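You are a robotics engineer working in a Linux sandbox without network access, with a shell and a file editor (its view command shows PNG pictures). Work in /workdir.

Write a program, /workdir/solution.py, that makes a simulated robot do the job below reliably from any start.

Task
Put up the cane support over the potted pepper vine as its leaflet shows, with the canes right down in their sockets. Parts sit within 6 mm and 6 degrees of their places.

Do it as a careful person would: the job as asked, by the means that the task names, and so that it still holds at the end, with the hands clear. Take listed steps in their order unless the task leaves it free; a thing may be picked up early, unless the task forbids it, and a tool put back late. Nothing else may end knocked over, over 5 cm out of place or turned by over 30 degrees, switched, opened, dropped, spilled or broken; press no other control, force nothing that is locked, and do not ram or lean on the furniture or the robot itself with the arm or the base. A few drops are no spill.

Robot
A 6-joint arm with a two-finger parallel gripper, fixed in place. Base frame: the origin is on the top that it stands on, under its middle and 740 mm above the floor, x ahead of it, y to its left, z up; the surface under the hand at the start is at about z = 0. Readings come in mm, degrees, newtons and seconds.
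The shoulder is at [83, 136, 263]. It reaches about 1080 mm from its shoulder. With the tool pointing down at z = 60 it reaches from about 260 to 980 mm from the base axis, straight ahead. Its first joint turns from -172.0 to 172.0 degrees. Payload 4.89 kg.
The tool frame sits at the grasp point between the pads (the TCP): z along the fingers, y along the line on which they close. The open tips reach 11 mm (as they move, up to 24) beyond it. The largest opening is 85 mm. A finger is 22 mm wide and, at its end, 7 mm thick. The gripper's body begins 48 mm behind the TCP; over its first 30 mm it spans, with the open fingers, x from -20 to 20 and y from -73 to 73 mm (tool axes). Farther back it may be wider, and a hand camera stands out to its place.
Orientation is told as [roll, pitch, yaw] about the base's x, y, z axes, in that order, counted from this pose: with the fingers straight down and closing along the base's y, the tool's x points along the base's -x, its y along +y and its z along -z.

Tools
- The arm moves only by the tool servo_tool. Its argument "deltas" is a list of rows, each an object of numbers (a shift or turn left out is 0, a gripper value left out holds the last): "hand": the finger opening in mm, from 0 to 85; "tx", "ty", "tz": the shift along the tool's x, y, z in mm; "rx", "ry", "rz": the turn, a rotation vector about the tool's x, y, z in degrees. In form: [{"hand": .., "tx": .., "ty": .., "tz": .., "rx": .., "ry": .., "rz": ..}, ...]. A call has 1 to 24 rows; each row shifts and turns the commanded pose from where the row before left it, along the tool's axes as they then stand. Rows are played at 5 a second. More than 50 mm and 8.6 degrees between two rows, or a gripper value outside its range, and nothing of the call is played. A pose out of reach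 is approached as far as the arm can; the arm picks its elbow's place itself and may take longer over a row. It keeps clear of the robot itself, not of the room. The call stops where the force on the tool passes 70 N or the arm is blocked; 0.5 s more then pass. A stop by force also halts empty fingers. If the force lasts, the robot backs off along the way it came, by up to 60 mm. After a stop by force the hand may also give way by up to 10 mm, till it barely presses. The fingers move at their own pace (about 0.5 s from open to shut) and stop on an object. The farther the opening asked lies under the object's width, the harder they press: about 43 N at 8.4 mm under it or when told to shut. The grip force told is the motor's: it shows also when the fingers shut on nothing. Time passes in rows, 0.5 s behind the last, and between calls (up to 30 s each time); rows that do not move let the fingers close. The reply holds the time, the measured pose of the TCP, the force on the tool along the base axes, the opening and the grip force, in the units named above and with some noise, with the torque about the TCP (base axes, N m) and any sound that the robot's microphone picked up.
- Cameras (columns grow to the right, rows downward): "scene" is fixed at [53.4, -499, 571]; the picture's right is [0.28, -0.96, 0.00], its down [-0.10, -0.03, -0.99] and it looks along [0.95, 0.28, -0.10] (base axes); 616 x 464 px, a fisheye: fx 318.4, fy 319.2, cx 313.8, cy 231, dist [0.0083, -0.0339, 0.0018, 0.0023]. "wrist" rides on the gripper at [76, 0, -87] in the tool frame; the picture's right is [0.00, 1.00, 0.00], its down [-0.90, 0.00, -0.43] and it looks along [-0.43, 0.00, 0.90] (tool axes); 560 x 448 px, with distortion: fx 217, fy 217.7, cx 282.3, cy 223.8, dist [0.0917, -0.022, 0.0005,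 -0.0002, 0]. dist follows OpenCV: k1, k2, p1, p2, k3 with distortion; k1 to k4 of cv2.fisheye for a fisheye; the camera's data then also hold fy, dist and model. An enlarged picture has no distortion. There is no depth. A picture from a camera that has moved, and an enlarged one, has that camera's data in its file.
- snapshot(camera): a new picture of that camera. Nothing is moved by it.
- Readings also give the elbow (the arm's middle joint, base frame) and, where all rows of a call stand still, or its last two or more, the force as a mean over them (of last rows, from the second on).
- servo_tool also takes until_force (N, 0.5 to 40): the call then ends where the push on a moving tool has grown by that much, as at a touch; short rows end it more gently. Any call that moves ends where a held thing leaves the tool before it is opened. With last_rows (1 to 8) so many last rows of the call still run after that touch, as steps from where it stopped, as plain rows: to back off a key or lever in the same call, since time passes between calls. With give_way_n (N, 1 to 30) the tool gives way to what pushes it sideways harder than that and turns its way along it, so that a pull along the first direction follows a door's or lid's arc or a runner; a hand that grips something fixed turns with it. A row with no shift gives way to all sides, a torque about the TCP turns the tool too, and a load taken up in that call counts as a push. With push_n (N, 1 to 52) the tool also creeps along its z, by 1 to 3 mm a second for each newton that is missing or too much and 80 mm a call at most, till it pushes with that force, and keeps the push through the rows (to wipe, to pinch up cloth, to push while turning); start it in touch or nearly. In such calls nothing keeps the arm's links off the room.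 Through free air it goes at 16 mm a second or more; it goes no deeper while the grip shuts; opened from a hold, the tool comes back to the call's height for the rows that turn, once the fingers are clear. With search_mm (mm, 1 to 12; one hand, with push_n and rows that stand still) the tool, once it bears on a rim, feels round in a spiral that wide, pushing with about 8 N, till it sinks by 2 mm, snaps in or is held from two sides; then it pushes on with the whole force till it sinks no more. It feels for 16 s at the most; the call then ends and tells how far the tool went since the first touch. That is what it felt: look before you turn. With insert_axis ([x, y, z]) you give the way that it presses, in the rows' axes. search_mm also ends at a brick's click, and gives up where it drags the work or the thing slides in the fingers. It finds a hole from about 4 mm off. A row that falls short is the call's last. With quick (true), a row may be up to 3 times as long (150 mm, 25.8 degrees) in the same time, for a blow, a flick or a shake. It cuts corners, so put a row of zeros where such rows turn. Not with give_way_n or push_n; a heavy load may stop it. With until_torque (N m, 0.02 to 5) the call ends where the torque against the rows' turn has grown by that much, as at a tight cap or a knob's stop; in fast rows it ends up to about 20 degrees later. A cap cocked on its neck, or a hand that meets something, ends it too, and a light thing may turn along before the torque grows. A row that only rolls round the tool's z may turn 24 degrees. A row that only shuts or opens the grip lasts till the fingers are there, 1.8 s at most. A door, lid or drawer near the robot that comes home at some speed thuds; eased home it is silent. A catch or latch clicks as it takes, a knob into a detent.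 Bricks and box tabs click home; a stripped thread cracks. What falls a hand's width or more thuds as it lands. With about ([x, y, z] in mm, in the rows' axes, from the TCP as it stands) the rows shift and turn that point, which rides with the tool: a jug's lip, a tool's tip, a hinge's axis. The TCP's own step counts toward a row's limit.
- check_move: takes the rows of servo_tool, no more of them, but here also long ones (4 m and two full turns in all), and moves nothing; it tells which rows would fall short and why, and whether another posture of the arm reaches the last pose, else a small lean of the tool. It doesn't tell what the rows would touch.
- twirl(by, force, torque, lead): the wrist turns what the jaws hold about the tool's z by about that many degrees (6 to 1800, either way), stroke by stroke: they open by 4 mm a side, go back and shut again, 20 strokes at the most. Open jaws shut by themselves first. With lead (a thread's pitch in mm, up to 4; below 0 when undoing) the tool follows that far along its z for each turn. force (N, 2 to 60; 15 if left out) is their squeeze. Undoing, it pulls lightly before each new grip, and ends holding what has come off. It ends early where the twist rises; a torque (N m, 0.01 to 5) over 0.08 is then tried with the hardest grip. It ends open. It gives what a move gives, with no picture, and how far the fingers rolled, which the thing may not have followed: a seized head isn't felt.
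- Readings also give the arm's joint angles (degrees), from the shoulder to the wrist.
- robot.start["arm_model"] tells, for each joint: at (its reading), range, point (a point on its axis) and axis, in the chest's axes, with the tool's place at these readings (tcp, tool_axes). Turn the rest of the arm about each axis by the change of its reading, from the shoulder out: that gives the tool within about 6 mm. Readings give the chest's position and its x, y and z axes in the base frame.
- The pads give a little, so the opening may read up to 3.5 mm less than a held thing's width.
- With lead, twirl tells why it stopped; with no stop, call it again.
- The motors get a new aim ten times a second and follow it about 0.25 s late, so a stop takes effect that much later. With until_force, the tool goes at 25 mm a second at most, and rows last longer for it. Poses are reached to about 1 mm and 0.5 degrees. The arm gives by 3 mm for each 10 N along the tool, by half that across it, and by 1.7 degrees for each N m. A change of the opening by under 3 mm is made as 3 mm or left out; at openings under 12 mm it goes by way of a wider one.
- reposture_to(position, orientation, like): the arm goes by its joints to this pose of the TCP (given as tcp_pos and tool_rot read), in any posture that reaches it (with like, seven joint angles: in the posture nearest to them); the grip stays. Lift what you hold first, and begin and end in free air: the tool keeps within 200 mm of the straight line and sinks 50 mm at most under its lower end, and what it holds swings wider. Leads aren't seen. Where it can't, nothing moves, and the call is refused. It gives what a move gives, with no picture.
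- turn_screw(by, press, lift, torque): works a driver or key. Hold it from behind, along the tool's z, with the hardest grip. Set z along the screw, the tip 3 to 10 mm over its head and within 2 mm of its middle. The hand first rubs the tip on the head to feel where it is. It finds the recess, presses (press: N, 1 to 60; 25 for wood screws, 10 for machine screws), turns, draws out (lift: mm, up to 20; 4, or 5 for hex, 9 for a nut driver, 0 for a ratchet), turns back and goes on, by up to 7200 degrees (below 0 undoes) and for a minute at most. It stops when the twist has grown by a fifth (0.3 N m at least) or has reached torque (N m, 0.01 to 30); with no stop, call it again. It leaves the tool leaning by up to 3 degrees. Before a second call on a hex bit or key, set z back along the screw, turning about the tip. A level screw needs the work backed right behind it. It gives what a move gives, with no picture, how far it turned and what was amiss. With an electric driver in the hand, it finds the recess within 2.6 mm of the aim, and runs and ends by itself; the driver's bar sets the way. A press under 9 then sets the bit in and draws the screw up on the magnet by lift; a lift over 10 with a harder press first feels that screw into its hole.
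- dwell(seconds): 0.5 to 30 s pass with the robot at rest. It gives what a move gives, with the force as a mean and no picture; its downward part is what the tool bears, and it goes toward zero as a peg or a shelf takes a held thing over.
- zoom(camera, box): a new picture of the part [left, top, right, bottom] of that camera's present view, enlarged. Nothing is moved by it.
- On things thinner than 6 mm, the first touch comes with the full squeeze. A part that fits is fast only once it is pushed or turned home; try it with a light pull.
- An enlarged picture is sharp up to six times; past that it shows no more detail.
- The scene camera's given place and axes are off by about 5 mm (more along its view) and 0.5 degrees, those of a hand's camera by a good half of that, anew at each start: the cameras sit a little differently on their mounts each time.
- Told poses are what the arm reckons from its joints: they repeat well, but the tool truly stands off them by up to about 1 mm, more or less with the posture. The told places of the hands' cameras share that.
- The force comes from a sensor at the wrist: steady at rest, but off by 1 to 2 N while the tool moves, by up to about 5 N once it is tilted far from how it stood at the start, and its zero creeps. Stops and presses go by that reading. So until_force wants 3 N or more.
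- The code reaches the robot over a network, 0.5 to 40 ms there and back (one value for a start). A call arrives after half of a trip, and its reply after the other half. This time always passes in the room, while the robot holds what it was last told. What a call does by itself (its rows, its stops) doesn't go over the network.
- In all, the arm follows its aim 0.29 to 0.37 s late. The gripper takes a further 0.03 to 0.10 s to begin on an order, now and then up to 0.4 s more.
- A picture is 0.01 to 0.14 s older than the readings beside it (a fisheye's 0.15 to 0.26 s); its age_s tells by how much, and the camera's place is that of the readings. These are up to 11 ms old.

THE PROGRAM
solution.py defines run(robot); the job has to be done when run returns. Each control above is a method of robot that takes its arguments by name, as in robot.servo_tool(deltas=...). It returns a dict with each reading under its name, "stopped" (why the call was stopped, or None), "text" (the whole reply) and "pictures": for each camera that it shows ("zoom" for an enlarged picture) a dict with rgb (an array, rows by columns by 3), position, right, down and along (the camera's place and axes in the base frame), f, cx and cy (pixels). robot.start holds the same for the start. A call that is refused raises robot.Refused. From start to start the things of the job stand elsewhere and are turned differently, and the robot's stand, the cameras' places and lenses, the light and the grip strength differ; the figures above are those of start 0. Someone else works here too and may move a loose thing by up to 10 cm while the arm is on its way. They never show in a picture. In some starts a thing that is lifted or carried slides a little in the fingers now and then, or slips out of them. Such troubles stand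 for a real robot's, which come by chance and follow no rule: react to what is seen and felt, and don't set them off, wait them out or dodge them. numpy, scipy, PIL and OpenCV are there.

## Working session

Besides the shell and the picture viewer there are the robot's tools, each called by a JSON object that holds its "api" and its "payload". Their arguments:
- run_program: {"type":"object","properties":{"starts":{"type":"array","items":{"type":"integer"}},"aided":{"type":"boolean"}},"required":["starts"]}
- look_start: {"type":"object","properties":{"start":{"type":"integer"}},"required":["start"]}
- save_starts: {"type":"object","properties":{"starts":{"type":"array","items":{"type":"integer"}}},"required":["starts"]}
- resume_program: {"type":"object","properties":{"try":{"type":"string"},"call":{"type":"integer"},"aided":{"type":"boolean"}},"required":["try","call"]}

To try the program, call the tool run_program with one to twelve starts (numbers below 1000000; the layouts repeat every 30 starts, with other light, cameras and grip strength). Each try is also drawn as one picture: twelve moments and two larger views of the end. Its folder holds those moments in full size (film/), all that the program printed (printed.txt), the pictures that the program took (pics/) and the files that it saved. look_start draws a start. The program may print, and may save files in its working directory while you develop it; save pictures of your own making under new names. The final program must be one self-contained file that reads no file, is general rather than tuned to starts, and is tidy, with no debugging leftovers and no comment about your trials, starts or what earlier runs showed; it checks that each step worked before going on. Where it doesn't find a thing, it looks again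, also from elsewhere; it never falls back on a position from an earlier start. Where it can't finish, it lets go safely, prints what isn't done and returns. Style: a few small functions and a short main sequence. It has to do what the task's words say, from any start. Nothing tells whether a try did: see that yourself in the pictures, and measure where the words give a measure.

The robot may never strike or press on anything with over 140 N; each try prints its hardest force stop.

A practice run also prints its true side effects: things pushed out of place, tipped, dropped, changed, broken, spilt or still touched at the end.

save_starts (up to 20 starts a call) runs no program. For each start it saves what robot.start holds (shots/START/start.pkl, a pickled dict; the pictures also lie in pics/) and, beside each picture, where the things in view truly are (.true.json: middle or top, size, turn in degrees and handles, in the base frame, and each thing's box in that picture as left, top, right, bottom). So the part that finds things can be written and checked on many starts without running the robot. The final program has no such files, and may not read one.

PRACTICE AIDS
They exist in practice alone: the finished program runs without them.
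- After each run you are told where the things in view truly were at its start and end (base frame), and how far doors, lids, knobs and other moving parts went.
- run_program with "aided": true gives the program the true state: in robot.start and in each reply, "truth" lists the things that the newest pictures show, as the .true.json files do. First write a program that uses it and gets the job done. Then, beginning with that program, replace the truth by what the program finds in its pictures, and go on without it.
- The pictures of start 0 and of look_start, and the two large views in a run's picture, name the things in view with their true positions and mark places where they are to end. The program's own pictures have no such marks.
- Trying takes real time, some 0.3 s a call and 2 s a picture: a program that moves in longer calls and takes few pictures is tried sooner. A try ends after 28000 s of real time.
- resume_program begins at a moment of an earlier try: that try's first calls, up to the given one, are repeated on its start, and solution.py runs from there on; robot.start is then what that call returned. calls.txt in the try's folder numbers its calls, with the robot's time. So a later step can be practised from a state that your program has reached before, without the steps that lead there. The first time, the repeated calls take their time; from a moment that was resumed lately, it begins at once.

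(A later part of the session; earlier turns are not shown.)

View /workdir/pics/m1.png

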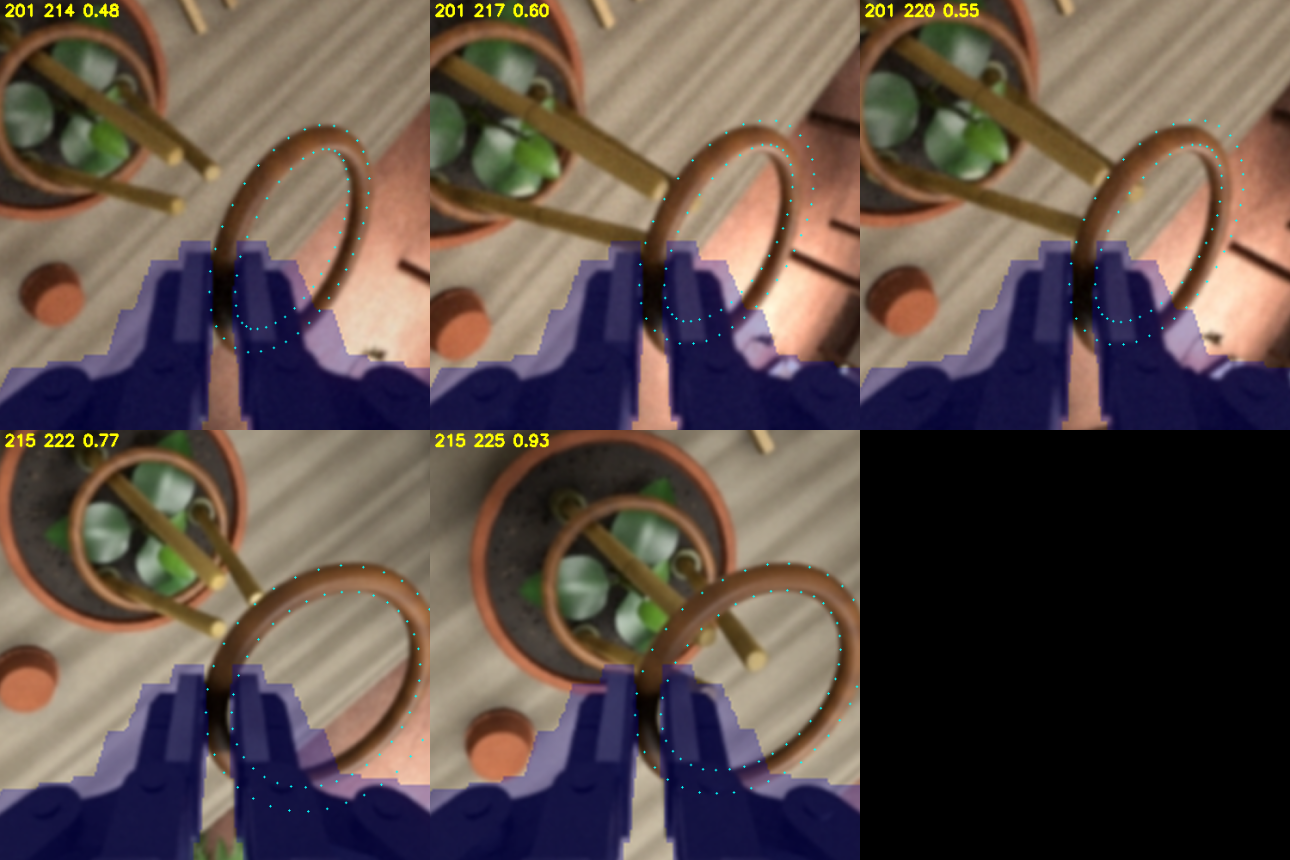

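```bash
cd /workdir && sh mk.sh && wc -l src/*.py solution.py && cat src/a_core.py src/b_arm.py src/c_model.py
```

```text
  114 src/a_core.py
  132 src/b_arm.py
  129 src/c_model.py
  182 src/d_see.py
  400 src/e_job.py
 1050 solution.py
 2007 total
"""Puts up the cane support over the pepper vine: three canes, large hoop, small hoop, cap.

Lengths are in mm, angles in degrees, poses are 4 x 4 matrices in the base frame.
"""
from dataclasses import dataclass
from itertools import product

import cv2
import numpy as np
from scipy.ndimage import gaussian_filter1d, median_filter
from scipy.spatial.distance import cdist
from scipy.spatial.transform import Rotation

X, Y, Z = np.eye(3)
inv = np.linalg.inv


class Trouble(Exception):
    """A step didn't go as it should."""


# ---------------------------------------------------------------- geometry

def unit(v):
    return v / (np.linalg.norm(v, axis=-1, keepdims=True) + 1e-12)


def heading(angle):
    angle = np.radians(angle)
    return np.stack([np.cos(angle), np.sin(angle), 0 * angle], -1)


def bearing(v):
    return np.degrees(np.arctan2(v[1], v[0]))


def angle_between(a, b):
    return np.degrees(np.arccos(np.clip(unit(a) @ unit(b), -1, 1)))


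def shift(v):
    pose = np.eye(4)
    pose[:3, 3] = v
    return pose


def turn(rotvec):
    pose = np.eye(4)
    pose[:3, :3] = Rotation.from_rotvec(rotvec, degrees=True).as_matrix()
    return pose


def rotvec(pose):
    return Rotation.from_matrix(pose[:3, :3]).as_rotvec(degrees=True)


def apply(pose, points):
    return np.asarray(points, float) @ pose[:3, :3].T + pose[:3, 3]


def apart(a, b):
    return np.linalg.norm(a[:3, 3] - b[:3, 3])


def astray(a, b):
    """The greater of the distance between two poses and the angle between their z axes."""
    return max(apart(a, b), angle_between(a[:3, 2], b[:3, 2]))


DOWN = turn(180 * Y)  # the tool's axes with the fingers straight down
MIN_BEND = 20  # of the elbow


def upright(position, yaw):
    return shift(position) @ turn(yaw * Z) @ DOWN


def beads(start, end, radius):
    """Balls (x, y, z, radius) that fill a rounded bar."""
    count = int(np.linalg.norm(np.subtract(end, start)) / radius) + 2
    return np.c_[np.linspace(start, end, count), np.full(count, radius)]


def distance(solid, points):
    """From a box (pose, 3 half sizes) or a cylinder (pose, radius and half height)."""
    pose, size = solid
    local = np.abs((points - pose[:3, 3]) @ pose[:3, :3])
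    if len(size) == 2:
        local = np.c_[np.hypot(local[:, 0], local[:, 1]), local[:, 2]]
    local -= size
    return np.linalg.norm(np.maximum(local, 0), axis=1) + np.minimum(local.max(1), 0)


def between(a, b, step, angle):
    """Poses along the straight way from a to b, at most that step and that angle apart."""
    spin = rotvec(inv(a) @ b)
    count = int(max(apart(a, b) / step, np.linalg.norm(spin) / angle)) + 2
    return [shift(t * (b - a)[:3, 3]) @ a @ turn(t * spin) for t in np.linspace(0, 1, count)]


def aligned(pose, to):
    """The pose brought to the other's place and z axis, with as little turning as need be."""
    axis = unit(np.cross(pose[:3, 2], to[:3, 2]))
    turned = turn(axis * angle_between(pose[:3, 2], to[:3, 2])) @ pose
    turned[:3, 3] = to[:3, 3]
    return turned


def tilts(about_x, about_y):
    return [turn([x, y, 0]) for x, y in product(about_x, about_y)]


def spins(span, step):
    return [turn(angle * Z) for angle in np.arange(0, span, step)]


# ---------------------------------------------------------------- the arm

def rows_along(poses):
    steps = [inv(a) @ b for a, b in zip(poses, poses[1:])]
    return [dict(zip(("tx", "ty", "tz", "rx", "ry", "rz"), np.r_[s[:3, 3], rotvec(s)].tolist()))
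            for s in steps]


class Arm:
    """Moves the tool and knows where the arm's links are."""

    def __init__(self, robot):
        self.robot = robot
        self.read(robot.start)
        self.aim = self.pose
        model = robot.start["arm_model"]
        point = np.array(model["point"]) + robot.start["chest position"]
        self.hub = point[0]
        self.sideways = (point - self.hub) @ model["axis"][1]
        self.upper = np.linalg.norm(np.cross(point[3] - point[1], model["axis"][1]))
        self.fore = np.linalg.norm(point[4] - point[3])
        self.wrist = (point[5] - point[6]) @ model["axis"][5]
        self.hand = (np.array(model["tcp"]) - model["point"][5]) @ model["axis"][6]
        self.limits = np.delete(model["range"], 2, axis=0) + [4, -4]

    def read(self, reply):
        self.width = reply["width"]
        spin = Rotation.from_euler("xyz", reply["tool_rot"], degrees=True)
        self.pose = shift(reply["tcp_pos"]) @ turn(spin.as_rotvec(degrees=True)) @ DOWN
        stopped = reply["stopped"] or reply.get("out of reach, approached as far as the arm can")
        if stopped:
            self.aim = self.pose
        return stopped

    def joints(self, pose):
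        """The joint angles for a tool pose; out of reach, the arm is stretched toward it."""
        last = pose[:3, 3] - self.hand * pose[:3, 2] - self.hub
        span = max(np.hypot(*last[:2]), self.sideways[6])
        q1 = bearing(last) - np.degrees(np.arcsin(self.sideways[6] / span))
        ahead, side = heading(q1), heading(q1 + 90)
        link = unit(np.cross(pose[:3, 2], side))
        out, up = (last - self.wrist * link) @ np.c_[ahead, Z]
        a, b, c = self.upper, self.fore, np.hypot(out, up)
        q3, at_shoulder = np.degrees(np.arccos(np.clip(
            [(c * c - a * a - b * b) / (2 * a * b), (a * a + c * c - b * b) / (2 * a * c)], -1, 1)))
        q2 = np.degrees(np.arctan2(out, up)) - at_shoulder
        q4 = q2 + q3 + np.degrees(np.arctan2(link[2], link @ ahead))
        q6 = np.degrees(np.arctan2(link @ pose[:3, 1], -link @ pose[:3, 0]))
        return np.array([q1, q2, q3, q4, angle_between(pose[:3, 2], side), q6])

    def posture(self, q):
        """The tool pose at these joint angles, and the line that the links follow."""
        ahead, side = heading(q[0]), heading(q[0] + 90)
        upper, fore, link = (heading(a) @ [Z, ahead, side]
                             for a in (q[1], q[1] + q[2], q[1] + q[2] + 90 - q[3]))
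        shoulder = self.hub + self.sideways[1] * side
        elbow = self.hub + self.sideways[3] * side + self.upper * upper
        first = elbow + self.fore * fore
        middle = first + (self.sideways[5] - self.sideways[4]) * side
        last = middle + self.wrist * link
        z = heading(q[4]) @ [side, np.cross(side, link), link]
        x = heading(q[5]) @ [-link, np.cross(link, z), z]
        pose = shift(last + self.hand * z)
        pose[:3, :3] = np.c_[x, np.cross(z, x), z]
        return pose, [self.hub - 90 * Z, self.hub, shoulder, shoulder + self.upper * upper,
                      elbow, first, middle, last]

    def reaches(self, pose):
        q = self.joints(pose)
        return q[2] > MIN_BEND and np.all((self.limits[:, 0] < q) & (q < self.limits[:, 1]))

    def raised(self, pose, height):
        """The pose taken straight up toward that height, as far as the arm reaches."""
        while pose[2, 3] < height - 1:
            higher = shift(min(10, height - pose[2, 3]) * Z) @ pose
            if self.joints(higher)[2] < MIN_BEND:
                break
            pose = higher
        return pose

    def facing(self, position, twist=0):
        """Fingers down at this place, with the last joint at that angle."""
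        return upright(position, self.joints(upright(position, 0))[0] - twist)

    def play(self, corners, step=45, **guard):
        """Goes through the poses in straight lines. Returns why it stopped, if it did."""
        poses = [self.aim]
        for corner in corners:
            poses += between(poses[-1], corner, step, 8)[1:]
        self.aim, rows = poses[-1], rows_along(poses)
        for first in range(0, len(rows), 24):
            stopped = self.read(self.robot.servo_tool(deltas=rows[first:first + 24], **guard))
            if stopped:
                return stopped

    def allows(self, corners):
        """Whether the robot itself would follow these poses."""
        picks = np.unique(np.linspace(0, len(corners) - 1, 24).round().astype(int))
        rows = rows_along([self.aim] + [corners[k] for k in picks])
        return "would fall short" not in self.robot.check_move(deltas=rows)

    def move(self, *corners, step=45):
        stopped = self.play(corners, step)
        if stopped:
            raise Trouble(f"a move fell short ({stopped.split(';')[0]})")

    def route(self, goal, height):
        """Up to that height, across by the joints, and down to the goal."""
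        ends = self.raised(self.aim, height), self.raised(goal, height)
        start, end = map(self.joints, ends)
        way = np.linalg.norm(ends[1][:3, 3] - ends[0][:3, 3])
        count = int(max(way / 38, np.abs(end - start)[[0, 5]].sum() / 7)) + 2
        across = [self.posture(q)[0] for q in np.linspace(start, end, count)[1:-1]]
        return [ends[0], *across, ends[1], goal]

    def gaps(self, pose, balls, solids):
        """How far the hand (as balls) and the links stay from each solid, and from each other."""
        line = self.posture(self.joints(pose))[1]
        links = [beads(a, b, 60) for a, b in zip(line, line[1:])]
        hand, inner = np.c_[apply(pose, balls[:, :3]), balls[:, 3]], np.concatenate(links[:-2])
        body = np.concatenate([hand, *links])
        return [(distance(solid, body[:, :3]) - body[:, 3]).min() for solid in solids] + [
            (cdist(hand[:, :3], inner[:, :3]) - hand[:, 3:] - inner[:, 3]).min()]

    def grip(self, opening):
        self.read(self.robot.servo_tool(deltas=[{"hand": float(opening)}]))

    def settle(self):
        self.read(self.robot.dwell(seconds=0.5))
        self.aim = self.pose


# ---------------------------------------------------------------- shapes of the things

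# What sets a thing off from its ground: a layer of the picture, and the least step in it.
CLAY, RATTAN, WOOD, BAMBOO, SLEEVE, PAPER = (0, .15), (0, .08), (1, .12), (4, .1), (2, .15), (3, .1)


def edge(points, face, other_face, looks, radius=0):
    """Outline rows: points on an edge and the normals of its two faces, or a tube's axis."""
    points, a, b, rest = np.broadcast_arrays(points, face, other_face, [radius, *looks])
    return np.r_[np.stack([points, a, b, rest], 1), np.stack([points, b, a, rest], 1)]


def ring(radius, z, looks, end=1, wall=(1, 0), tube=0, count=24):
    """A round edge between an end face (up or down) and a wall (normal: outward, upward)."""
    out = heading(np.arange(count) * 360 / count)
    return edge(radius * out + z * Z, end * Z, wall[0] * out + wall[1] * Z, looks, tube)


def block(size, looks, count=6):
    """The edges of a box with these half sizes."""
    rows = []
    for k, i, j in product(range(3), (-1, 1), (-1, 1)):
        along, a, b = np.roll(np.eye(3), k, axis=0) * [[1], [i], [j]]
        ticks = np.linspace(-0.8, 0.8, int(count * size @ along / max(size)) + 2)
        rows.append(edge((a + b + np.outer(ticks, along)) * size, a, b, looks))
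    return np.concatenate(rows)


def placed(pose, outline):
    moved = outline.copy()
    moved[:, :3] = outline[:, :3] @ pose[:3, :3].T
    moved[:, 0] += pose[:3, 3]
    return moved


@dataclass(eq=False)
class Kind:
    name: str
    outline: np.ndarray
    solids: list = ()


@dataclass(eq=False)
class Part(Kind):
    balls: np.ndarray = None  # its shape while it is carried
    grips: list = None        # tool poses in its own frame
    openings: tuple = None    # of the fingers: to take it, on it, and to let it go
    pivot: float = 0          # how far beyond the TCP the pads pinch it
    sway: list = None         # how it may turn about that point, or slide
    hover: float = 0          # from how far above its seat it is lowered by touch
    lead: float = 20          # and how far above it is lined up for the last time
    press: tuple = None       # how far past its seat it is aimed, and the force that ends it


@dataclass(eq=False)
class Thing:
    kind: Kind
    pose: np.ndarray


def hoop_kind(name, radius, hover):
    """Pinched by its wall, with the hand leaning outward to stay off the canes."""
    grips = [spin @ shift(radius * X) @ turn(lean * Y) @ upright(18 * Z, side)
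             for spin in spins(360, 7.5) for lean in (23, 36) for side in (-90, 90)]
    return Part(name, ring(radius, 0, RATTAN, tube=3.5, count=36), [(np.eye(4), (radius + 3.5, 3.5))],
                balls=np.c_[radius * heading(np.arange(0, 360, 15)), np.full(24, 3.5)],
                grips=grips, openings=(19, 8.5, 17), pivot=18,
                sway=tilts(np.arange(-25, 26, 2.5), range(-12, 13, 4)), hover=hover, press=(0, 4))


def rest_kind(name, spread, length):
    bars = [shift([x, 0, 6]) for x in (-spread, spread)]
    line = edge(np.linspace([0, -length, 3], [0, length, 3], 8), X, Z, WOOD, 4.8)
    return Kind(name, np.concatenate([placed(bar, line) for bar in bars]),
                [(bar, (5, length + 4, 6)) for bar in bars])


SOCKETS = [turn(120 * k * Z) @ shift([50.5, 0, 85.2]) @ turn(-12 * Y) for k in range(3)]
SOCKET_DEPTH = 56.5
MOUTH = np.r_[ring(10.4, 0, SLEEVE, wall=(0.2, -1), count=16)[:16],
              ring(7.2, 0, SLEEVE, wall=(-0.2, -1), count=16)[:16]]
RIM = ring(92, 80, CLAY, count=48)[:48]
SLANT = shift(-96 * Y) @ turn(-27 * X) @ shift(148 * Z)

POT_RIM = Kind("pot", RIM[::2])
POT = Kind("pot", np.concatenate([RIM] + [placed(s, MOUTH) for s in SOCKETS]),
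           [(shift(42 * Z), (93, 42)), (shift(125 * Z), (20, 42))])
CANE = Part("cane", edge(np.linspace(-105 * Z, 45 * Z, 10), X, Y, WOOD, 4.5), [(np.eye(4), (4.5, 115))],
            balls=beads(-110 * Z, 110 * Z, 4.5),
            grips=[spin @ upright(105 * Z, 0) for spin in spins(360, 15)], openings=(36, 9, 17),
            pivot=5, sway=tilts([0], np.arange(-20, 20, 0.125)), hover=SOCKET_DEPTH + 125,
            lead=SOCKET_DEPTH + 15, press=(8, 8))
CANE_TOP = Kind("cane", edge(np.linspace(-45 * Z, 105 * Z, 12), X, Y, BAMBOO, 4.5))
LARGE = hoop_kind("large hoop", 47.5, 150)
SMALL = hoop_kind("small hoop", 34.5, 90)
CAP = Part("cap", np.r_[ring(22, 16.5, CLAY, wall=(1, 0.4)), ring(29.5, -16.5, CLAY, -1),
                        ring(29.5, -8.5, CLAY, wall=(1, -1), count=12)], [(np.eye(4), (30, 16.5))],
           balls=np.c_[15 * heading(np.arange(0, 360, 45)), np.full(8, 15)],
           grips=[spin @ shift(-12.7 * Z) @ turn(lean * Y) @ upright([-0.3 * lean, 0, 18.3], 0)
                  for spin in spins(360, 15) for lean in (0, -20, 20)],
           openings=(85, 58, 79), pivot=14, sway=[shift([x, 0, z]) for x, z in product(range(-12, 13, 3), range(0, 10, 3))], hover=50, press=(8, 5))
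HOLDER = Kind("holder", block(np.array([30, 95, 22.5]), RATTAN), [(np.eye(4), (33, 98, 24))])
LEAFLET = Kind("leaflet", placed(SLANT, block(np.array([210, 1, 148]), PAPER)),
               [(SLANT @ shift(30 * Y), (225, 42, 165)),
                (shift(200 * Y), (2000, 110, 2000))])  # the wall behind it
RESTS = {LARGE: rest_kind("large rest", 22, 54), SMALL: rest_kind("small rest", 16, 41)}
FIXTURES = [(shift(-500 * Z), (5000, 500)),            # the table
            (shift([22, -48, 50]), (138, 172, 52)),    # the robot's plinth
            (shift([-75, -168, 0]), (28, 2000))]       # and its mast

# The leaflet's steps: each part, and where its middle belongs in the pot's frame.
STEPS = [(CANE, socket @ shift((115 - SOCKET_DEPTH) * Z)) for socket in SOCKETS] + [
    (LARGE, shift(130.5 * Z)), (SMALL, shift(189.5 * Z)), (CAP, shift(243.5 * Z))]


def hand_shape(opening):
    """The gripper and its camera as balls in the tool frame."""
    h = opening / 2
    tip = np.sqrt(57.2 ** 2 - (h - 5) ** 2) - 33
    knuckle, bend, hinge = [h + 9.5, tip - 45], [h + 29.5, tip - 50], [58 + h / 3, -65 - h / 2]
    finger = np.concatenate(
        [beads([x, h + 3.5, tip - 34], [x, h + 3.5, tip - 3.5], 3.5) for x in (-7.5, 0, 7.5)]
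        + [beads([x, *knuckle], [x, 13, -79], 6) for x in (-13, 0, 13)]
        + [beads([0, *a], [0, *b], 7.5) for a, b in (([h + 7, tip - 13], knuckle), (knuckle, bend),
                                                     (bend, hinge), (hinge, [32, -85]))])
    return np.r_[finger, finger * [1, -1, 1, 1], beads([0, -15, -71], [0, 15, -71], 20),
                 beads([-42, 0, -103], [85, 0, -101], 21), beads(-125 * Z, -200 * Z, 42)]
```

```bash
cd /workdir && cat src/d_see.py
```

```text
# ---------------------------------------------------------------- seeing

class Camera:
    """The wrist camera: where it sits on the tool, and how it renders the table's colour."""

    def __init__(self, arm):
        self.arm = arm
        told = arm.robot.start["pictures"]["wrist"]
        axes = Rotation.from_matrix(np.c_[told["right"], told["down"], told["along"]])
        self.mount = inv(arm.pose) @ shift(told["position"]) @ turn(axes.as_rotvec(degrees=True))
        self.lens, self.white = told, None

    def look(self, at=None, span=None):
        """A whole picture, or an enlarged one of so many mm around a point."""
        robot, lens = self.arm.robot, self.lens
        self.arm.settle()
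        if span is None:
            return View(self, robot.snapshot(camera="wrist")["pictures"]["wrist"])
        point = apply(inv(self.arm.pose @ self.mount), at)
        size = np.array(lens["rgb"].shape[1::-1])
        half = size / 2 * np.clip(span * lens["f"] / point[2] / size[1], 1 / 6, 1)
        middle = np.clip(lens["f"] * point[:2] / point[2] + [lens["cx"], lens["cy"]],
                         half, size - half)
        box = np.r_[np.ceil(middle - half), middle + half].astype(int).tolist()
        return View(self, robot.zoom(camera="wrist", box=box)["pictures"]["zoom"])


class View:
    """One picture, undistorted and split into colours, with the gripper blanked out."""

    def __init__(self, camera, picture):
        self.camera, self.tool, self.f = camera, camera.arm.pose, picture["f"]
        self.matrix = np.array([[self.f, 0, picture["cx"]],
                                [0, picture.get("fy", self.f), picture["cy"]], [0, 0, 1]])
        rgb = cv2.GaussianBlur(picture["rgb"].astype(np.float32), (0, 0), 0.6)
        if "dist" in picture:
            maps = cv2.initUndistortRectifyMap(self.matrix, picture["dist"], None, self.matrix,
                                               rgb.shape[1::-1], cv2.CV_32FC1)
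            rgb = cv2.remap(rgb, *maps, cv2.INTER_LINEAR, borderValue=(np.nan,) * 3)
        self.rgb, self.hidden = rgb, np.zeros(rgb.shape[:2], np.uint8)
        corners = np.array(list(product((-1.1, 1.1), repeat=3)))
        for ball in hand_shape(camera.arm.width):
            self.blank(apply(self.tool, ball[:3] + ball[3] * corners))
        if camera.white is None:
            camera.white = np.nanmedian(rgb[self.hidden == 0], axis=0)
        self.balance()

    def blank(self, points):
        """Marks what lies behind the hull of these points as hidden."""
        points = apply(inv(self.tool @ self.camera.mount), points)
        if points[:, 2].min() > 10:
            cv2.fillConvexPoly(self.hidden, cv2.convexHull(self.pixels(points).astype(np.int32)), 1)

    def balance(self):
        r, g, b = (self.rgb / self.camera.white).transpose(2, 0, 1)
        yellow = (g - b - 2 * np.maximum(np.abs(r - 1.11 * g) - 0.05 * g, 0)) / (g + 0.2)
        layers = np.where(self.hidden, np.nan, np.maximum([r - g, r - b, r, b - r, yellow], 0))
        layers[:, [0, -1]] = np.nan
        self.layers = np.concatenate(layers).astype(np.float32)

    def pixels(self, points):
        uvw = points @ self.matrix.T.astype(points.dtype)
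        return uvw[..., :2] / np.maximum(uvw[..., 2:], 1)

    def sample(self, layer, points):
        height, width = self.hidden.shape
        uv = np.clip(self.pixels(points), (-1, 0), (width, height - 1)).astype(np.float32)
        uv[..., 1] += layer * height
        return cv2.remap(self.layers, uv, None, cv2.INTER_LINEAR, borderValue=np.nan)

    def first_edge(self, points, reach=10):
        """At which of a row of points (in the tool frame) the colour first changes for good."""
        uv = self.pixels(apply(inv(self.camera.mount), points)).astype(np.float32)
        colour = cv2.remap(self.rgb / self.camera.white, uv[None], None, cv2.INTER_LINEAR,
                           borderValue=(np.nan,) * 3)[0]
        shown = np.flatnonzero(np.isfinite(colour).all(1))
        colour = median_filter(colour[shown], (2 * reach + 1, 1), mode="mirror")
        jump = np.linalg.norm(colour[reach:] - colour[:-reach], axis=1)
        jumps = np.flatnonzero(jump > 0.27 * np.linalg.norm(colour[:-reach], axis=1))
        if len(jumps):
            change = (np.diff(colour[jumps[0]:][:reach + 6], axis=0) ** 2).sum(1)
            return shown[jumps[0] + round(np.average(np.arange(len(change)) + 0.5, weights=change))]

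    def silhouette(self, outline, poses):
        """For each pose: the outline's points and outward directions in the camera's frame,
        and which of them lie on the silhouette."""
        local = (inv(self.tool @ self.camera.mount) @ poses).astype(np.float32)
        outline = outline.astype(np.float32)
        points, a, b = (outline[:, k] @ local[:, :3, :3].transpose(0, 2, 1) for k in range(3))
        points += local[:, None, :3, 3]
        toward_a, toward_b = (np.einsum("...k,...k", points, n) for n in (a, b))
        out, radius = unit(a * toward_b[..., None] - b * toward_a[..., None]), outline[:, 3, 0]
        return points + radius[:, None] * out, out, (radius > 0) | (toward_a < 0) & (toward_b > 0)


def match(views, kind, poses, gap=3.0):
    """How much of the outline shows at each of the poses, from -1 to 1."""
    total = seen = due = 0
    _, layer, least = kind.outline[:, 3].T
    for view in views:
        points, out, shown = view.silhouette(kind.outline, np.reshape(poses, (-1, 4, 4)))
        step = view.sample(layer, points - gap * out) - view.sample(layer, points + gap * out)
        due += shown.sum(1)
        shown &= np.isfinite(step)
        seen += shown.sum(1)
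        total += np.where(shown, np.clip(step / least, -1, 1), 0).sum(1)
    return total / np.maximum(seen, 0.6 * due + 1)


def grid(around, reach, step, turns=(np.eye(4),)):
    """Poses spread over a level disc around a point, in each of the turns."""
    ticks = np.arange(-(reach // step), reach // step + 1) * step
    places = np.array([(x, y, 0) for x, y in product(ticks, ticks) if np.hypot(x, y) <= reach])
    poses = np.repeat(np.array(turns, np.float32), len(places), axis=0)
    poses[:, :3, 3] += np.tile(places + around, (len(turns), 1))
    return poses


def search(views, kind, poses, gap=3.0, count=1, spacing=25):
    """The best matching few of the poses."""
    poses = np.asarray(poses)
    scores = np.concatenate([match(views, kind, poses[k:k + 2000], gap)
                             for k in range(0, len(poses), 2000)])
    best = []
    for _ in range(count):
        best.append(poses[scores.argmax()].astype(float))
        scores[np.linalg.norm(poses[:, :3, 3] - best[-1][:3, 3], axis=1) < spacing] = -1
    return best


def misses(view, kind, pose, window):
    """How far outward the picture's edges lie from the outline, and what would move them."""
    points, out, shown = (a[0] for a in view.silhouette(kind.outline, pose[None]))
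    points, out = points[shown].astype(float), out[shown].astype(float)
    _, layer, least = kind.outline[shown, 3].T
    pixel = np.linalg.norm(points, axis=1) / view.f
    ticks = np.linspace(-1, 1, 41)
    offsets = ticks * np.maximum(window, 2.5 * pixel)[:, None]
    if not len(points):
        return np.empty((0, 14))
    profile = view.sample(layer[:, None], points[:, None] + offsets[..., None] * out[:, None])
    fall = np.nan_to_num(-gaussian_filter1d(profile, 2, order=1, mode="nearest"))
    peak = 1 + (fall * (1 - 0.5 * ticks ** 2))[:, 1:-1].argmax(1)
    near = np.where(np.abs(np.arange(41) - peak[:, None]) <= 6, np.maximum(fall, 0), 0)
    miss = (near ** 2 * offsets).sum(1) / ((near ** 2).sum(1) + 1e-12)
    good = (near.sum(1) > 0.6 * least) & np.isfinite(profile[:, 8:-8]).all(1)
    back = inv(pose) @ view.tool @ view.camera.mount
    own_points, own_out = apply(back, points), out @ back[:3, :3].T
    return np.c_[own_out, np.radians(np.cross(own_points, own_out)),
                 -out, -np.radians(np.cross(points, out)), miss, 0.3 + 0.6 * pixel][good]


def refine(views, kind, pose, slack, windows=(6, 4, 3, 2, 2), mount_slack=(0,) * 6):
    """Fits the pose, and if asked the camera's mount, to the edges in the pictures.

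    slack: how far the pose may well be off along and about its own axes.
    """
    slack, total, camera = np.r_[slack, mount_slack], np.zeros(12), views[0].camera
    for window in windows:
        rows = np.concatenate([misses(view, kind, pose, window) for view in views])
        effect, miss, noise = rows[:, :12] * slack, rows[:, 12], rows[:, 13]
        step = np.zeros(12)
        for spread in (1, 0.5, 0.25, 0.12):
            left = (miss - effect @ step) / np.maximum(noise, spread * window)
            weight = effect.T / noise ** 2 / (1 + left ** 2)
            step = np.linalg.solve(weight @ effect + np.eye(12), weight @ miss - total)
        total += step
        step *= slack
        pose = pose @ shift(step[:3]) @ turn(step[3:6])
        camera.mount = camera.mount @ shift(step[6:9]) @ turn(step[9:])
    return pose


def locate(views, kind, poses, step, slack, tries=3):
    """The pose that fits best, out of the likeliest few on a grid of that step, and its match."""
    windows = np.geomspace(1.5 * step, 2, 5)
    found = [refine(views, kind, pose, slack, windows)
             for pose in search(views, kind, poses, max(3, 0.8 * step), tries, 2.5 * step)]
    scores = match(views, kind, found)
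    return found[scores.argmax()], scores.max()
```

```bash
cd /workdir && cat src/e_job.py
```

```text
# ---------------------------------------------------------------- the job

FOUND = 0.62            # the least match at which a thing counts as seen
HIGH, CLEAR = 450, 340  # tool heights for looking about and for moving over everything
ATTEMPTS = 8
LEVEL = (8, 8, 0, 0, 0, 0)
MOUNT_SLACK = (3, 3, 5, 0.6, 0.6, 0.6)


class Job:
    def __init__(self, robot):
        self.arm = Arm(robot)
        self.camera = Camera(self.arm)
        self.pot = None
        self.things = []    # what stands about on the table
        self.begun = 0      # how many steps have been begun
        self.fitted = []    # the numbers of the steps that are done
        self.askew = {}     # by step: parts that are on the pot, but not yet in their place
        self.held = None    # the part in the hand, with its pose in the tool frame
        self.grasp = None   # that pose as it was when the fingers shut
        self.origin = None  # where the held part was taken from

    # ---- keeping clear

    def solids(self, but=None):
        things = self.things + list(self.askew.values())
        things += [Thing(STEPS[k][0], self.seat(k)) for k in self.fitted]
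        return FIXTURES + [(thing.pose @ own, size) for thing in things if thing is not but
                           for own, size in thing.kind.solids]

    def gaps(self, corners, balls, but=None):
        poses = [pose for a, b in zip(corners, corners[1:]) for pose in between(a, b, 30, 20)[1:]]
        solids = self.solids(but)
        return np.min([self.arm.gaps(pose, balls, solids) for pose in corners[:1] + poses], axis=0)

    def plan(self, goal, height, then=()):
        """A clear route to the goal, if there is one."""
        arm, balls = self.arm, hand_shape(self.arm.width)
        if self.held:
            own = self.held.kind.balls
            balls = np.r_[balls, np.c_[apply(self.held.pose, own[:, :3]), own[:, 3]]]
        for extra in (0, 80, 160):
            route = arm.route(goal, height + extra)
            least = np.minimum(self.gaps(route[:1], balls) - 1, 0)
            if np.all(self.gaps(route[:-1], balls) > least) and arm.allows([*route, *then]):
                return route

    def approach(self, ways, opening, height, but=None):
        """Goes to above the way (tool poses, from the outside in) that leaves the most room.

        Returns which one that is.
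        """
        arm, balls = self.arm, hand_shape(opening)
        twist, costs = arm.joints(arm.aim)[5], {}
        for k, way in enumerate(ways):
            if all(map(arm.reaches, way)) and self.gaps(way[-1:], balls, but).min() > 0:
                top = arm.raised(way[0], height)
                gaps = self.gaps([top, *way], balls, but)
                if gaps.min() > 0:
                    costs[k] = (np.exp(-gaps / 6).sum() + max(CLEAR - top[2, 3], 0) / 200
                                + abs(arm.joints(top)[5] - twist) / 4000)
        for k in sorted(costs, key=costs.get)[:20]:
            route = self.plan(arm.raised(ways[k][0], height), height, ways[k])
            if route:
                arm.move(*route)
                return k
        raise Trouble("there is no room for the hand")

    # ---- finding things

    def look_round(self, spot, away, twists=(-120, 0, 120), lean=0, span=None):
        """Pictures of a spot with the fingers pointing at it from so far away, one for each twist
        that the hand can get to. They are enlarged to the span, if one is given."""
        arm, views = self.arm, []
        for twist in sorted(twists, reverse=bool(arm.joints(arm.aim)[5] > 0)):
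            goal = arm.facing(spot, twist) @ turn(-lean * Y) @ shift(-away * Z)
            route = arm.reaches(goal) and self.plan(goal, min(goal[2, 3], CLEAR))
            if route:
                arm.move(*route)
                views.append(self.camera.look(spot, span))
        return views

    def find_pot(self):
        here, twist = self.arm.pose[:3, 3], self.arm.joints(self.arm.pose)[5]
        for radius, swing in ((480, 0), (400, 30), (400, -30), (400, -60)):
            spot = heading(bearing(here) + swing) * min(np.hypot(*here[:2]), radius)
            for twist in (twist, 120, 0, -120):
                for view in self.look_round(spot, HIGH, [twist]):
                    pose, score = locate([view], POT_RIM, grid(spot, 700, 5), 5, LEVEL)
                    if score > 0.8:
                        return pose
        raise Trouble("the pot isn't to be seen")

    def survey(self):
        """Finds the pot, measures the camera's mount on it, and finds everything around it."""
        camera, pose = self.camera, self.find_pot()
        high = self.look_round(pose[:3, 3], HIGH)
        if len(high) < 2:
            raise Trouble("the hand can't get over the pot")
        camera.white = np.nanmedian(np.concatenate([v.rgb[v.hidden == 0] for v in high]), axis=0)
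        for view in high:
            view.balance()
        pose, _ = locate(high[-1:], POT_RIM, grid(pose[:3, 3], 130, 4), 4, LEVEL)
        low = self.look_round(apply(pose, 80 * Z), 135, span=230)
        told = camera.mount
        pose = refine(high + low, POT_RIM, pose, LEVEL, (10, 8, 6, 4), MOUNT_SLACK)
        pose, = search(low or high, POT, grid(pose[:3, 3], 0, 1, spins(120, 2)), 1.6)
        pose = refine(high + low, POT, pose, (3, 3, 0, 0, 0, 3), (3, 2, 1.5, 1.5), MOUNT_SLACK)
        if min(match([view], POT_RIM, pose, 2)[0] for view in high + low) < 0.75:
            camera.mount = told
            raise Trouble("the pictures of the pot don't agree")
        self.pot = Thing(POT, pose)
        self.things = [self.pot]
        self.take_stock(high)

    def known(self, kind):
        return [thing for thing in self.things if thing.kind is kind]

    def take_stock(self, views):
        """Adds the things that these pictures show and that aren't known yet."""
        middle = self.pot.pose[:3, 3]
        wanted = [kind for k, (kind, _) in enumerate(STEPS) if k not in [*self.fitted, *self.askew]]

        def add(kind, poses, step, slack, least=FOUND):
            if not self.known(kind):
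                pose, score = locate(views, kind, poses, step, slack)
                if score > least:
                    self.things.append(Thing(kind, pose))

        poses = grid(middle, 600, 25, spins(360, 8))
        facing_pot = np.einsum("nk,nk->n", poses[:, :3, 3] - middle, poses[:, :3, 1]) > 150
        add(LEAFLET, poses[facing_pot], 25, (30, 30, 0, 0, 0, 6), 0.35)
        add(HOLDER, grid(middle + 22.5 * Z, 500, 12, spins(180, 10)), 12, (10, 10, 0, 0, 0, 6))
        for holder in self.known(HOLDER):
            slots = [holder.pose @ shift([0, y, 97.5]) for y in (-65, 0, 65)]
            self.things = [thing for thing in self.things if thing.kind is not CANE] + [
                Thing(CANE, slot) for slot in slots if match(views, CANE_TOP, slot) > 0.3]
        for kind, z in ((LARGE, 15.5), (SMALL, 15.5), (CAP, 16.5)):
            if kind in wanted:
                add(kind, grid(middle + z * Z, 500, 4), 4, LEVEL)
        for kind, rest in RESTS.items():
            for hoop in self.known(kind):
                add(rest, grid(hoop.pose[:3, 3] * [1, 1, 0], 0, 1, spins(180, 3)), 2, (2, 2, 0, 0, 0, 3), 0.3)

    def find(self, kind):
        """The loose part of this kind that is nearest to the pot. Looks for one if none is known."""
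        for offset in (0 * X, 200 * X, 200 * Y, -200 * X, -200 * Y):
            if not self.known(kind):
                views = self.look_round(self.pot.pose[:3, 3] + offset, HIGH)
                if views:
                    self.follow(views, self.pot)
                    self.take_stock(views)
        if not self.known(kind):
            raise Trouble(f"no {kind.name} is to be seen")
        return min(self.known(kind), key=lambda part: apart(part.pose, self.pot.pose))

    def follow(self, views, thing):
        """Brings a standing thing's pose up to date, also if it was moved. True if it is seen."""
        kind, old = thing.kind, thing.pose
        if kind is CANE:
            return match(views, CANE_TOP, old)[0] > 0.3
        shape = POT_RIM if kind is POT else kind
        slack = (5, 5, 0, 0, 0, 2 * (kind in (POT, HOLDER)))
        pose = refine(views, kind, old, slack, (5, 3, 2, 2))
        if match(views, shape, pose)[0] < FOUND:
            step, yaws = (12, range(-40, 41, 10)) if kind is HOLDER else (4, [0])
            turns = [turn(rotvec(old) + yaw * Z) for yaw in yaws]
            pose, score = locate(views, shape, grid(old[:3, 3], 130, step, turns), step, slack)
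            if score < 0.75:
                return False
            if kind is POT:
                pose, = search(views, POT, [pose @ turn(yaw * Z) for yaw in range(-58, 60, 2)], 1.6)
                pose = refine(views, POT, pose, slack, (3, 2, 2))
            print(kind.name, "moved", (pose - old)[:3, 3])
        thing.pose = pose
        riders = {POT: self.askew.values(), HOLDER: self.known(CANE)}.get(kind, ())
        for rider in riders:
            rider.pose = pose @ inv(old) @ rider.pose
        return True

    def check(self, views, thing):
        """Follows the thing and its neighbours. Returns how far the one that moved most did."""
        near = [t for t in self.things if t.kind in (POT, HOLDER, LARGE, SMALL, CAP)
                and apart(t.pose, thing.pose) < 250 and t is not thing]
        before = [t.pose for t in near + [thing]]
        for other in near:
            self.follow(views, other)
        if thing not in self.askew.values() and not self.follow(views, thing):
            raise Trouble(f"the {thing.kind.name} isn't where it was")
        return max(apart(t.pose, old) for t, old in zip(near + [thing], before))

    # ---- handling

    def seat(self, step):
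        return self.pot.pose @ STEPS[step][1]

    def get_ready(self, part):
        """Brings the open fingers to 70 mm before the part. Returns the grip that they face."""
        arm, kind = self.arm, part.kind
        for _ in range(4):
            ways = [[part.pose @ grip @ shift(-70 * Z), part.pose @ grip] for grip in kind.grips]
            grip = kind.grips[self.approach(ways, kind.openings[0], CLEAR, part)]
            arm.grip(kind.openings[0])
            if self.check([self.camera.look()], part) < 8:
                arm.move(part.pose @ grip @ shift(-70 * Z))
                if self.check([self.camera.look()], part) < 4:
                    return grip
        raise Trouble(f"the {kind.name} doesn't stay where it is")

    def pick(self, part, lift):
        arm, kind = self.arm, part.kind
        grip = self.get_ready(part)
        arm.move(part.pose @ grip @ shift(-40 * Z))
        arm.play([part.pose @ grip], 4, until_force=5)
        if apart(arm.pose, part.pose @ grip) < 4:
            arm.grip(max(kind.openings[1] - 10, 0))
            arm.settle()
        if abs(arm.width - kind.openings[1]) > 4:
            arm.grip(kind.openings[0])
            arm.move(arm.aim @ shift(-70 * Z), step=15)
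            raise Trouble(f"the fingers missed the {kind.name}")
        self.things = [thing for thing in self.things if thing is not part]
        self.grasp = aligned(DOWN, inv(grip))
        self.held, self.origin = Thing(kind, self.grasp), part.pose
        arm.move(shift(lift * (part.pose[:3, 2] if kind is CANE else Z)) @ arm.aim, step=15)

    def inspect_grip(self, view):
        """Measures how the part sits in the fingers."""
        kind, tool = self.held.kind, self.arm.pose
        own, poses = shift(-kind.pivot * Z) @ self.grasp, shift(kind.pivot * Z) @ kind.sway
        shape = Kind(kind.name, placed(own, kind.outline))
        if kind is CANE:
            tip = view.first_edge((poses @ own @ [-4.5, 0, -115, 1])[:, :3])
            pose = tool @ (shift(kind.pivot * Z) if tip is None else poses[tip])
            slack = (0, 0.5, 0, 1, 0, 0)
        else:
            pose, slack = search([view], shape, tool @ poses, 2)[0], (1.5, 0.5, 1.5, 3, 3, 0.5)
        pose = refine([view], shape, pose, slack)
        self.held.pose = inv(tool) @ pose @ own
        self.note = match([view], shape, pose, 2)[0]

    def over(self, seat, height):
        """The tool pose that has the held part at that height over the seat."""
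        return aligned(self.arm.aim @ self.held.pose, seat @ shift(height * Z)) @ inv(self.held.pose)

    def carry(self, step):
        """Brings the held part to hover over its seat."""
        arm, kind = self.arm, self.held.kind
        for _ in range(4):
            seat = self.seat(step)
            tools = [seat @ spin @ inv(self.held.pose) for spin in spins(360, 5)]
            if kind is CANE:
                tools = [tool for tool in tools if angle_between(tool[:3, 0], seat[:3, 0]) < 28]
            ways = [[shift(kind.hover * seat[:3, 2]) @ tool, tool, tool @ shift(-50 * Z), tool]
                    for tool in tools]
            way = ways[self.approach(ways, kind.openings[2], CLEAR + 165 * (kind is CANE))]
            view = self.camera.look()
            if self.check([view], self.pot) < 8:
                self.inspect_grip(view)
                if astray(self.over(seat, 0), way[-1]) < 15:
                    break
        for _ in range(3):
            arm.move(self.over(self.seat(step), kind.hover))
            view = self.camera.look(apply(self.pot.pose, 80 * Z), 240 if kind is CANE else None)
            self.check([view], self.pot)
            self.inspect_grip(view)
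            if astray(arm.pose, self.over(self.seat(step), kind.hover)) < 4:
                return
        raise Trouble(f"the {kind.name} can't be lined up")

    def set_down(self, seat, height):
        """Lowers the held part by touch from that height, and lets go if it got to the seat."""
        arm, kind = self.arm, self.held.kind
        beyond, force = kind.press
        start = self.over(seat, height)
        arm.move(start, step=20)
        near = min(kind.lead, height)
        touched = arm.play([self.over(seat, near)], 4, until_force=force)
        if not touched:
            arm.settle()  # takes out the drift of the way so far
            touched = arm.play([self.over(seat, near - 4), self.over(seat, -beyond)], 4,
                               until_force=force)
        short = (inv(seat) @ arm.pose @ self.held.pose)[2, 3]
        if short > 15 or (beyond and not touched):
            if kind is CANE and short > 45:  # on the socket's rim, which tells how far it has slid
                self.grasp = self.grasp @ shift((SOCKET_DEPTH - short) * Z)
            arm.move(start, step=15)
            raise Trouble(f"the {kind.name} didn't come to rest in its place ({short:.0f} mm)")
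        self.let_go()

    def let_go(self):
        self.arm.grip(self.held.kind.openings[2])
        self.held = None
        self.arm.move(self.arm.aim @ shift(-50 * Z), step=15)
        self.arm.move(self.arm.raised(self.arm.aim, CLEAR))
        self.arm.grip(85)

    def review(self):
        """Measures the parts on the pot from all round, and sorts out those not in their place."""
        views = []
        for lean in (25, 0):
            if len(views) < 2:
                views += self.look_round(apply(self.pot.pose, 150 * Z), 200, lean=lean, span=260)
        if len(views) < 2 or not self.follow(views, self.pot):
            raise Trouble("the pot can't be seen from two sides")
        self.fitted, self.askew = [], {}
        for step in reversed(range(self.begun)):
            kind, seat = STEPS[step][0], self.seat(step)
            if kind is CANE:
                pose, score = seat, match(views, CANE_TOP, seat)[0] + 0.15
            else:
                poses = [seat @ shift(z * Z) @ lean for z in range(0, 60, 3)
                         for lean in tilts(*[range(-24, 25, 6)] * 2)]
                pose, score = locate(views, kind, poses, 3, (4, 4, 4, 4, 4, 0))
            self.seen.append((step, pose, score))
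            if score < 0.45:
                continue
            if astray(pose, seat) < 4.5:
                self.fitted.append(step)
            else:
                self.askew[step] = Thing(kind, pose)
            for view in views * (kind is CAP):
                view.blank(apply(pose, 1.08 * CAP.outline[:, 0]))
                view.balance()

    def fit(self, step):
        """One step of the leaflet."""
        kind, self.begun = STEPS[step][0], max(self.begun, step + 1)
        if step in self.askew:
            self.pick(self.askew[step], 15)
            del self.askew[step]
            self.inspect_grip(self.camera.look())
            self.set_down(self.seat(step), 15)
        else:
            if not self.held:
                self.pick(self.find(kind), 60)
            self.carry(step)
            self.set_down(self.seat(step), kind.hover)
        self.fitted.append(step)
        self.review()
        if min(self.to_do(), default=len(STEPS)) <= step:
            raise Trouble(f"the {STEPS[self.to_do()[0]][0].name} isn't seen in its place")

    def to_do(self):
        return [step for step in range(len(STEPS)) if step not in self.fitted]

    def get_bearings(self):
        """Finds out what is in the hand, on the pot and on the table."""
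        self.arm.settle()
        if self.held and self.arm.width < self.held.kind.openings[1] - 4:
            self.held = None
        if not self.pot:
            self.survey()
        elif not self.held:
            self.arm.move(self.arm.raised(self.arm.aim, CLEAR))
            self.arm.grip(85)
            views = self.look_round(self.pot.pose[:3, 3], HIGH)
            if not views or not self.follow(views, self.pot):
                raise Trouble("the pot isn't to be seen")
            self.review()
            self.things = [t for t in self.things if not isinstance(t.kind, Part) and t.kind is not HOLDER]
            self.take_stock(views)

    def put_down(self, pose):
        """Sets the held part down by touch, so that it stands or lies in this pose."""
        arm, kind = self.arm, self.held.kind
        tools = [pose @ spin @ inv(self.held.pose) for spin in spins(360, 15)]
        self.approach([[shift(60 * Z) @ tool, tool] for tool in tools], kind.openings[2],
                      CLEAR + 165 * (kind is CANE))
        arm.move(self.over(pose, 60))
        arm.play([self.over(pose, -2)], 4, until_force=5)
        self.let_go()

    def withdraw(self):
        """Gives back what is still in the hand, and takes the hand well clear."""
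        if self.held:
            self.put_down(self.origin)
        self.arm.move(self.arm.raised(self.arm.aim, HIGH))

    seen = []


def run(robot):
    job = Job(robot)
    for _ in range(ATTEMPTS):
        try:
            job.get_bearings()
            while job.to_do():
                job.fit(job.to_do()[0])
            break
        except (Trouble, robot.Refused) as trouble:
            print(f"Trouble: {trouble}.")
    try:
        job.withdraw()
    except (Trouble, robot.Refused) as trouble:
        print(f"The hand isn't clear: {trouble}.")
    left = [STEPS[step][0].name for step in job.to_do()]
    print(f"Not in place: {', '.join(left)}." if left else "The cane support is up.")
```

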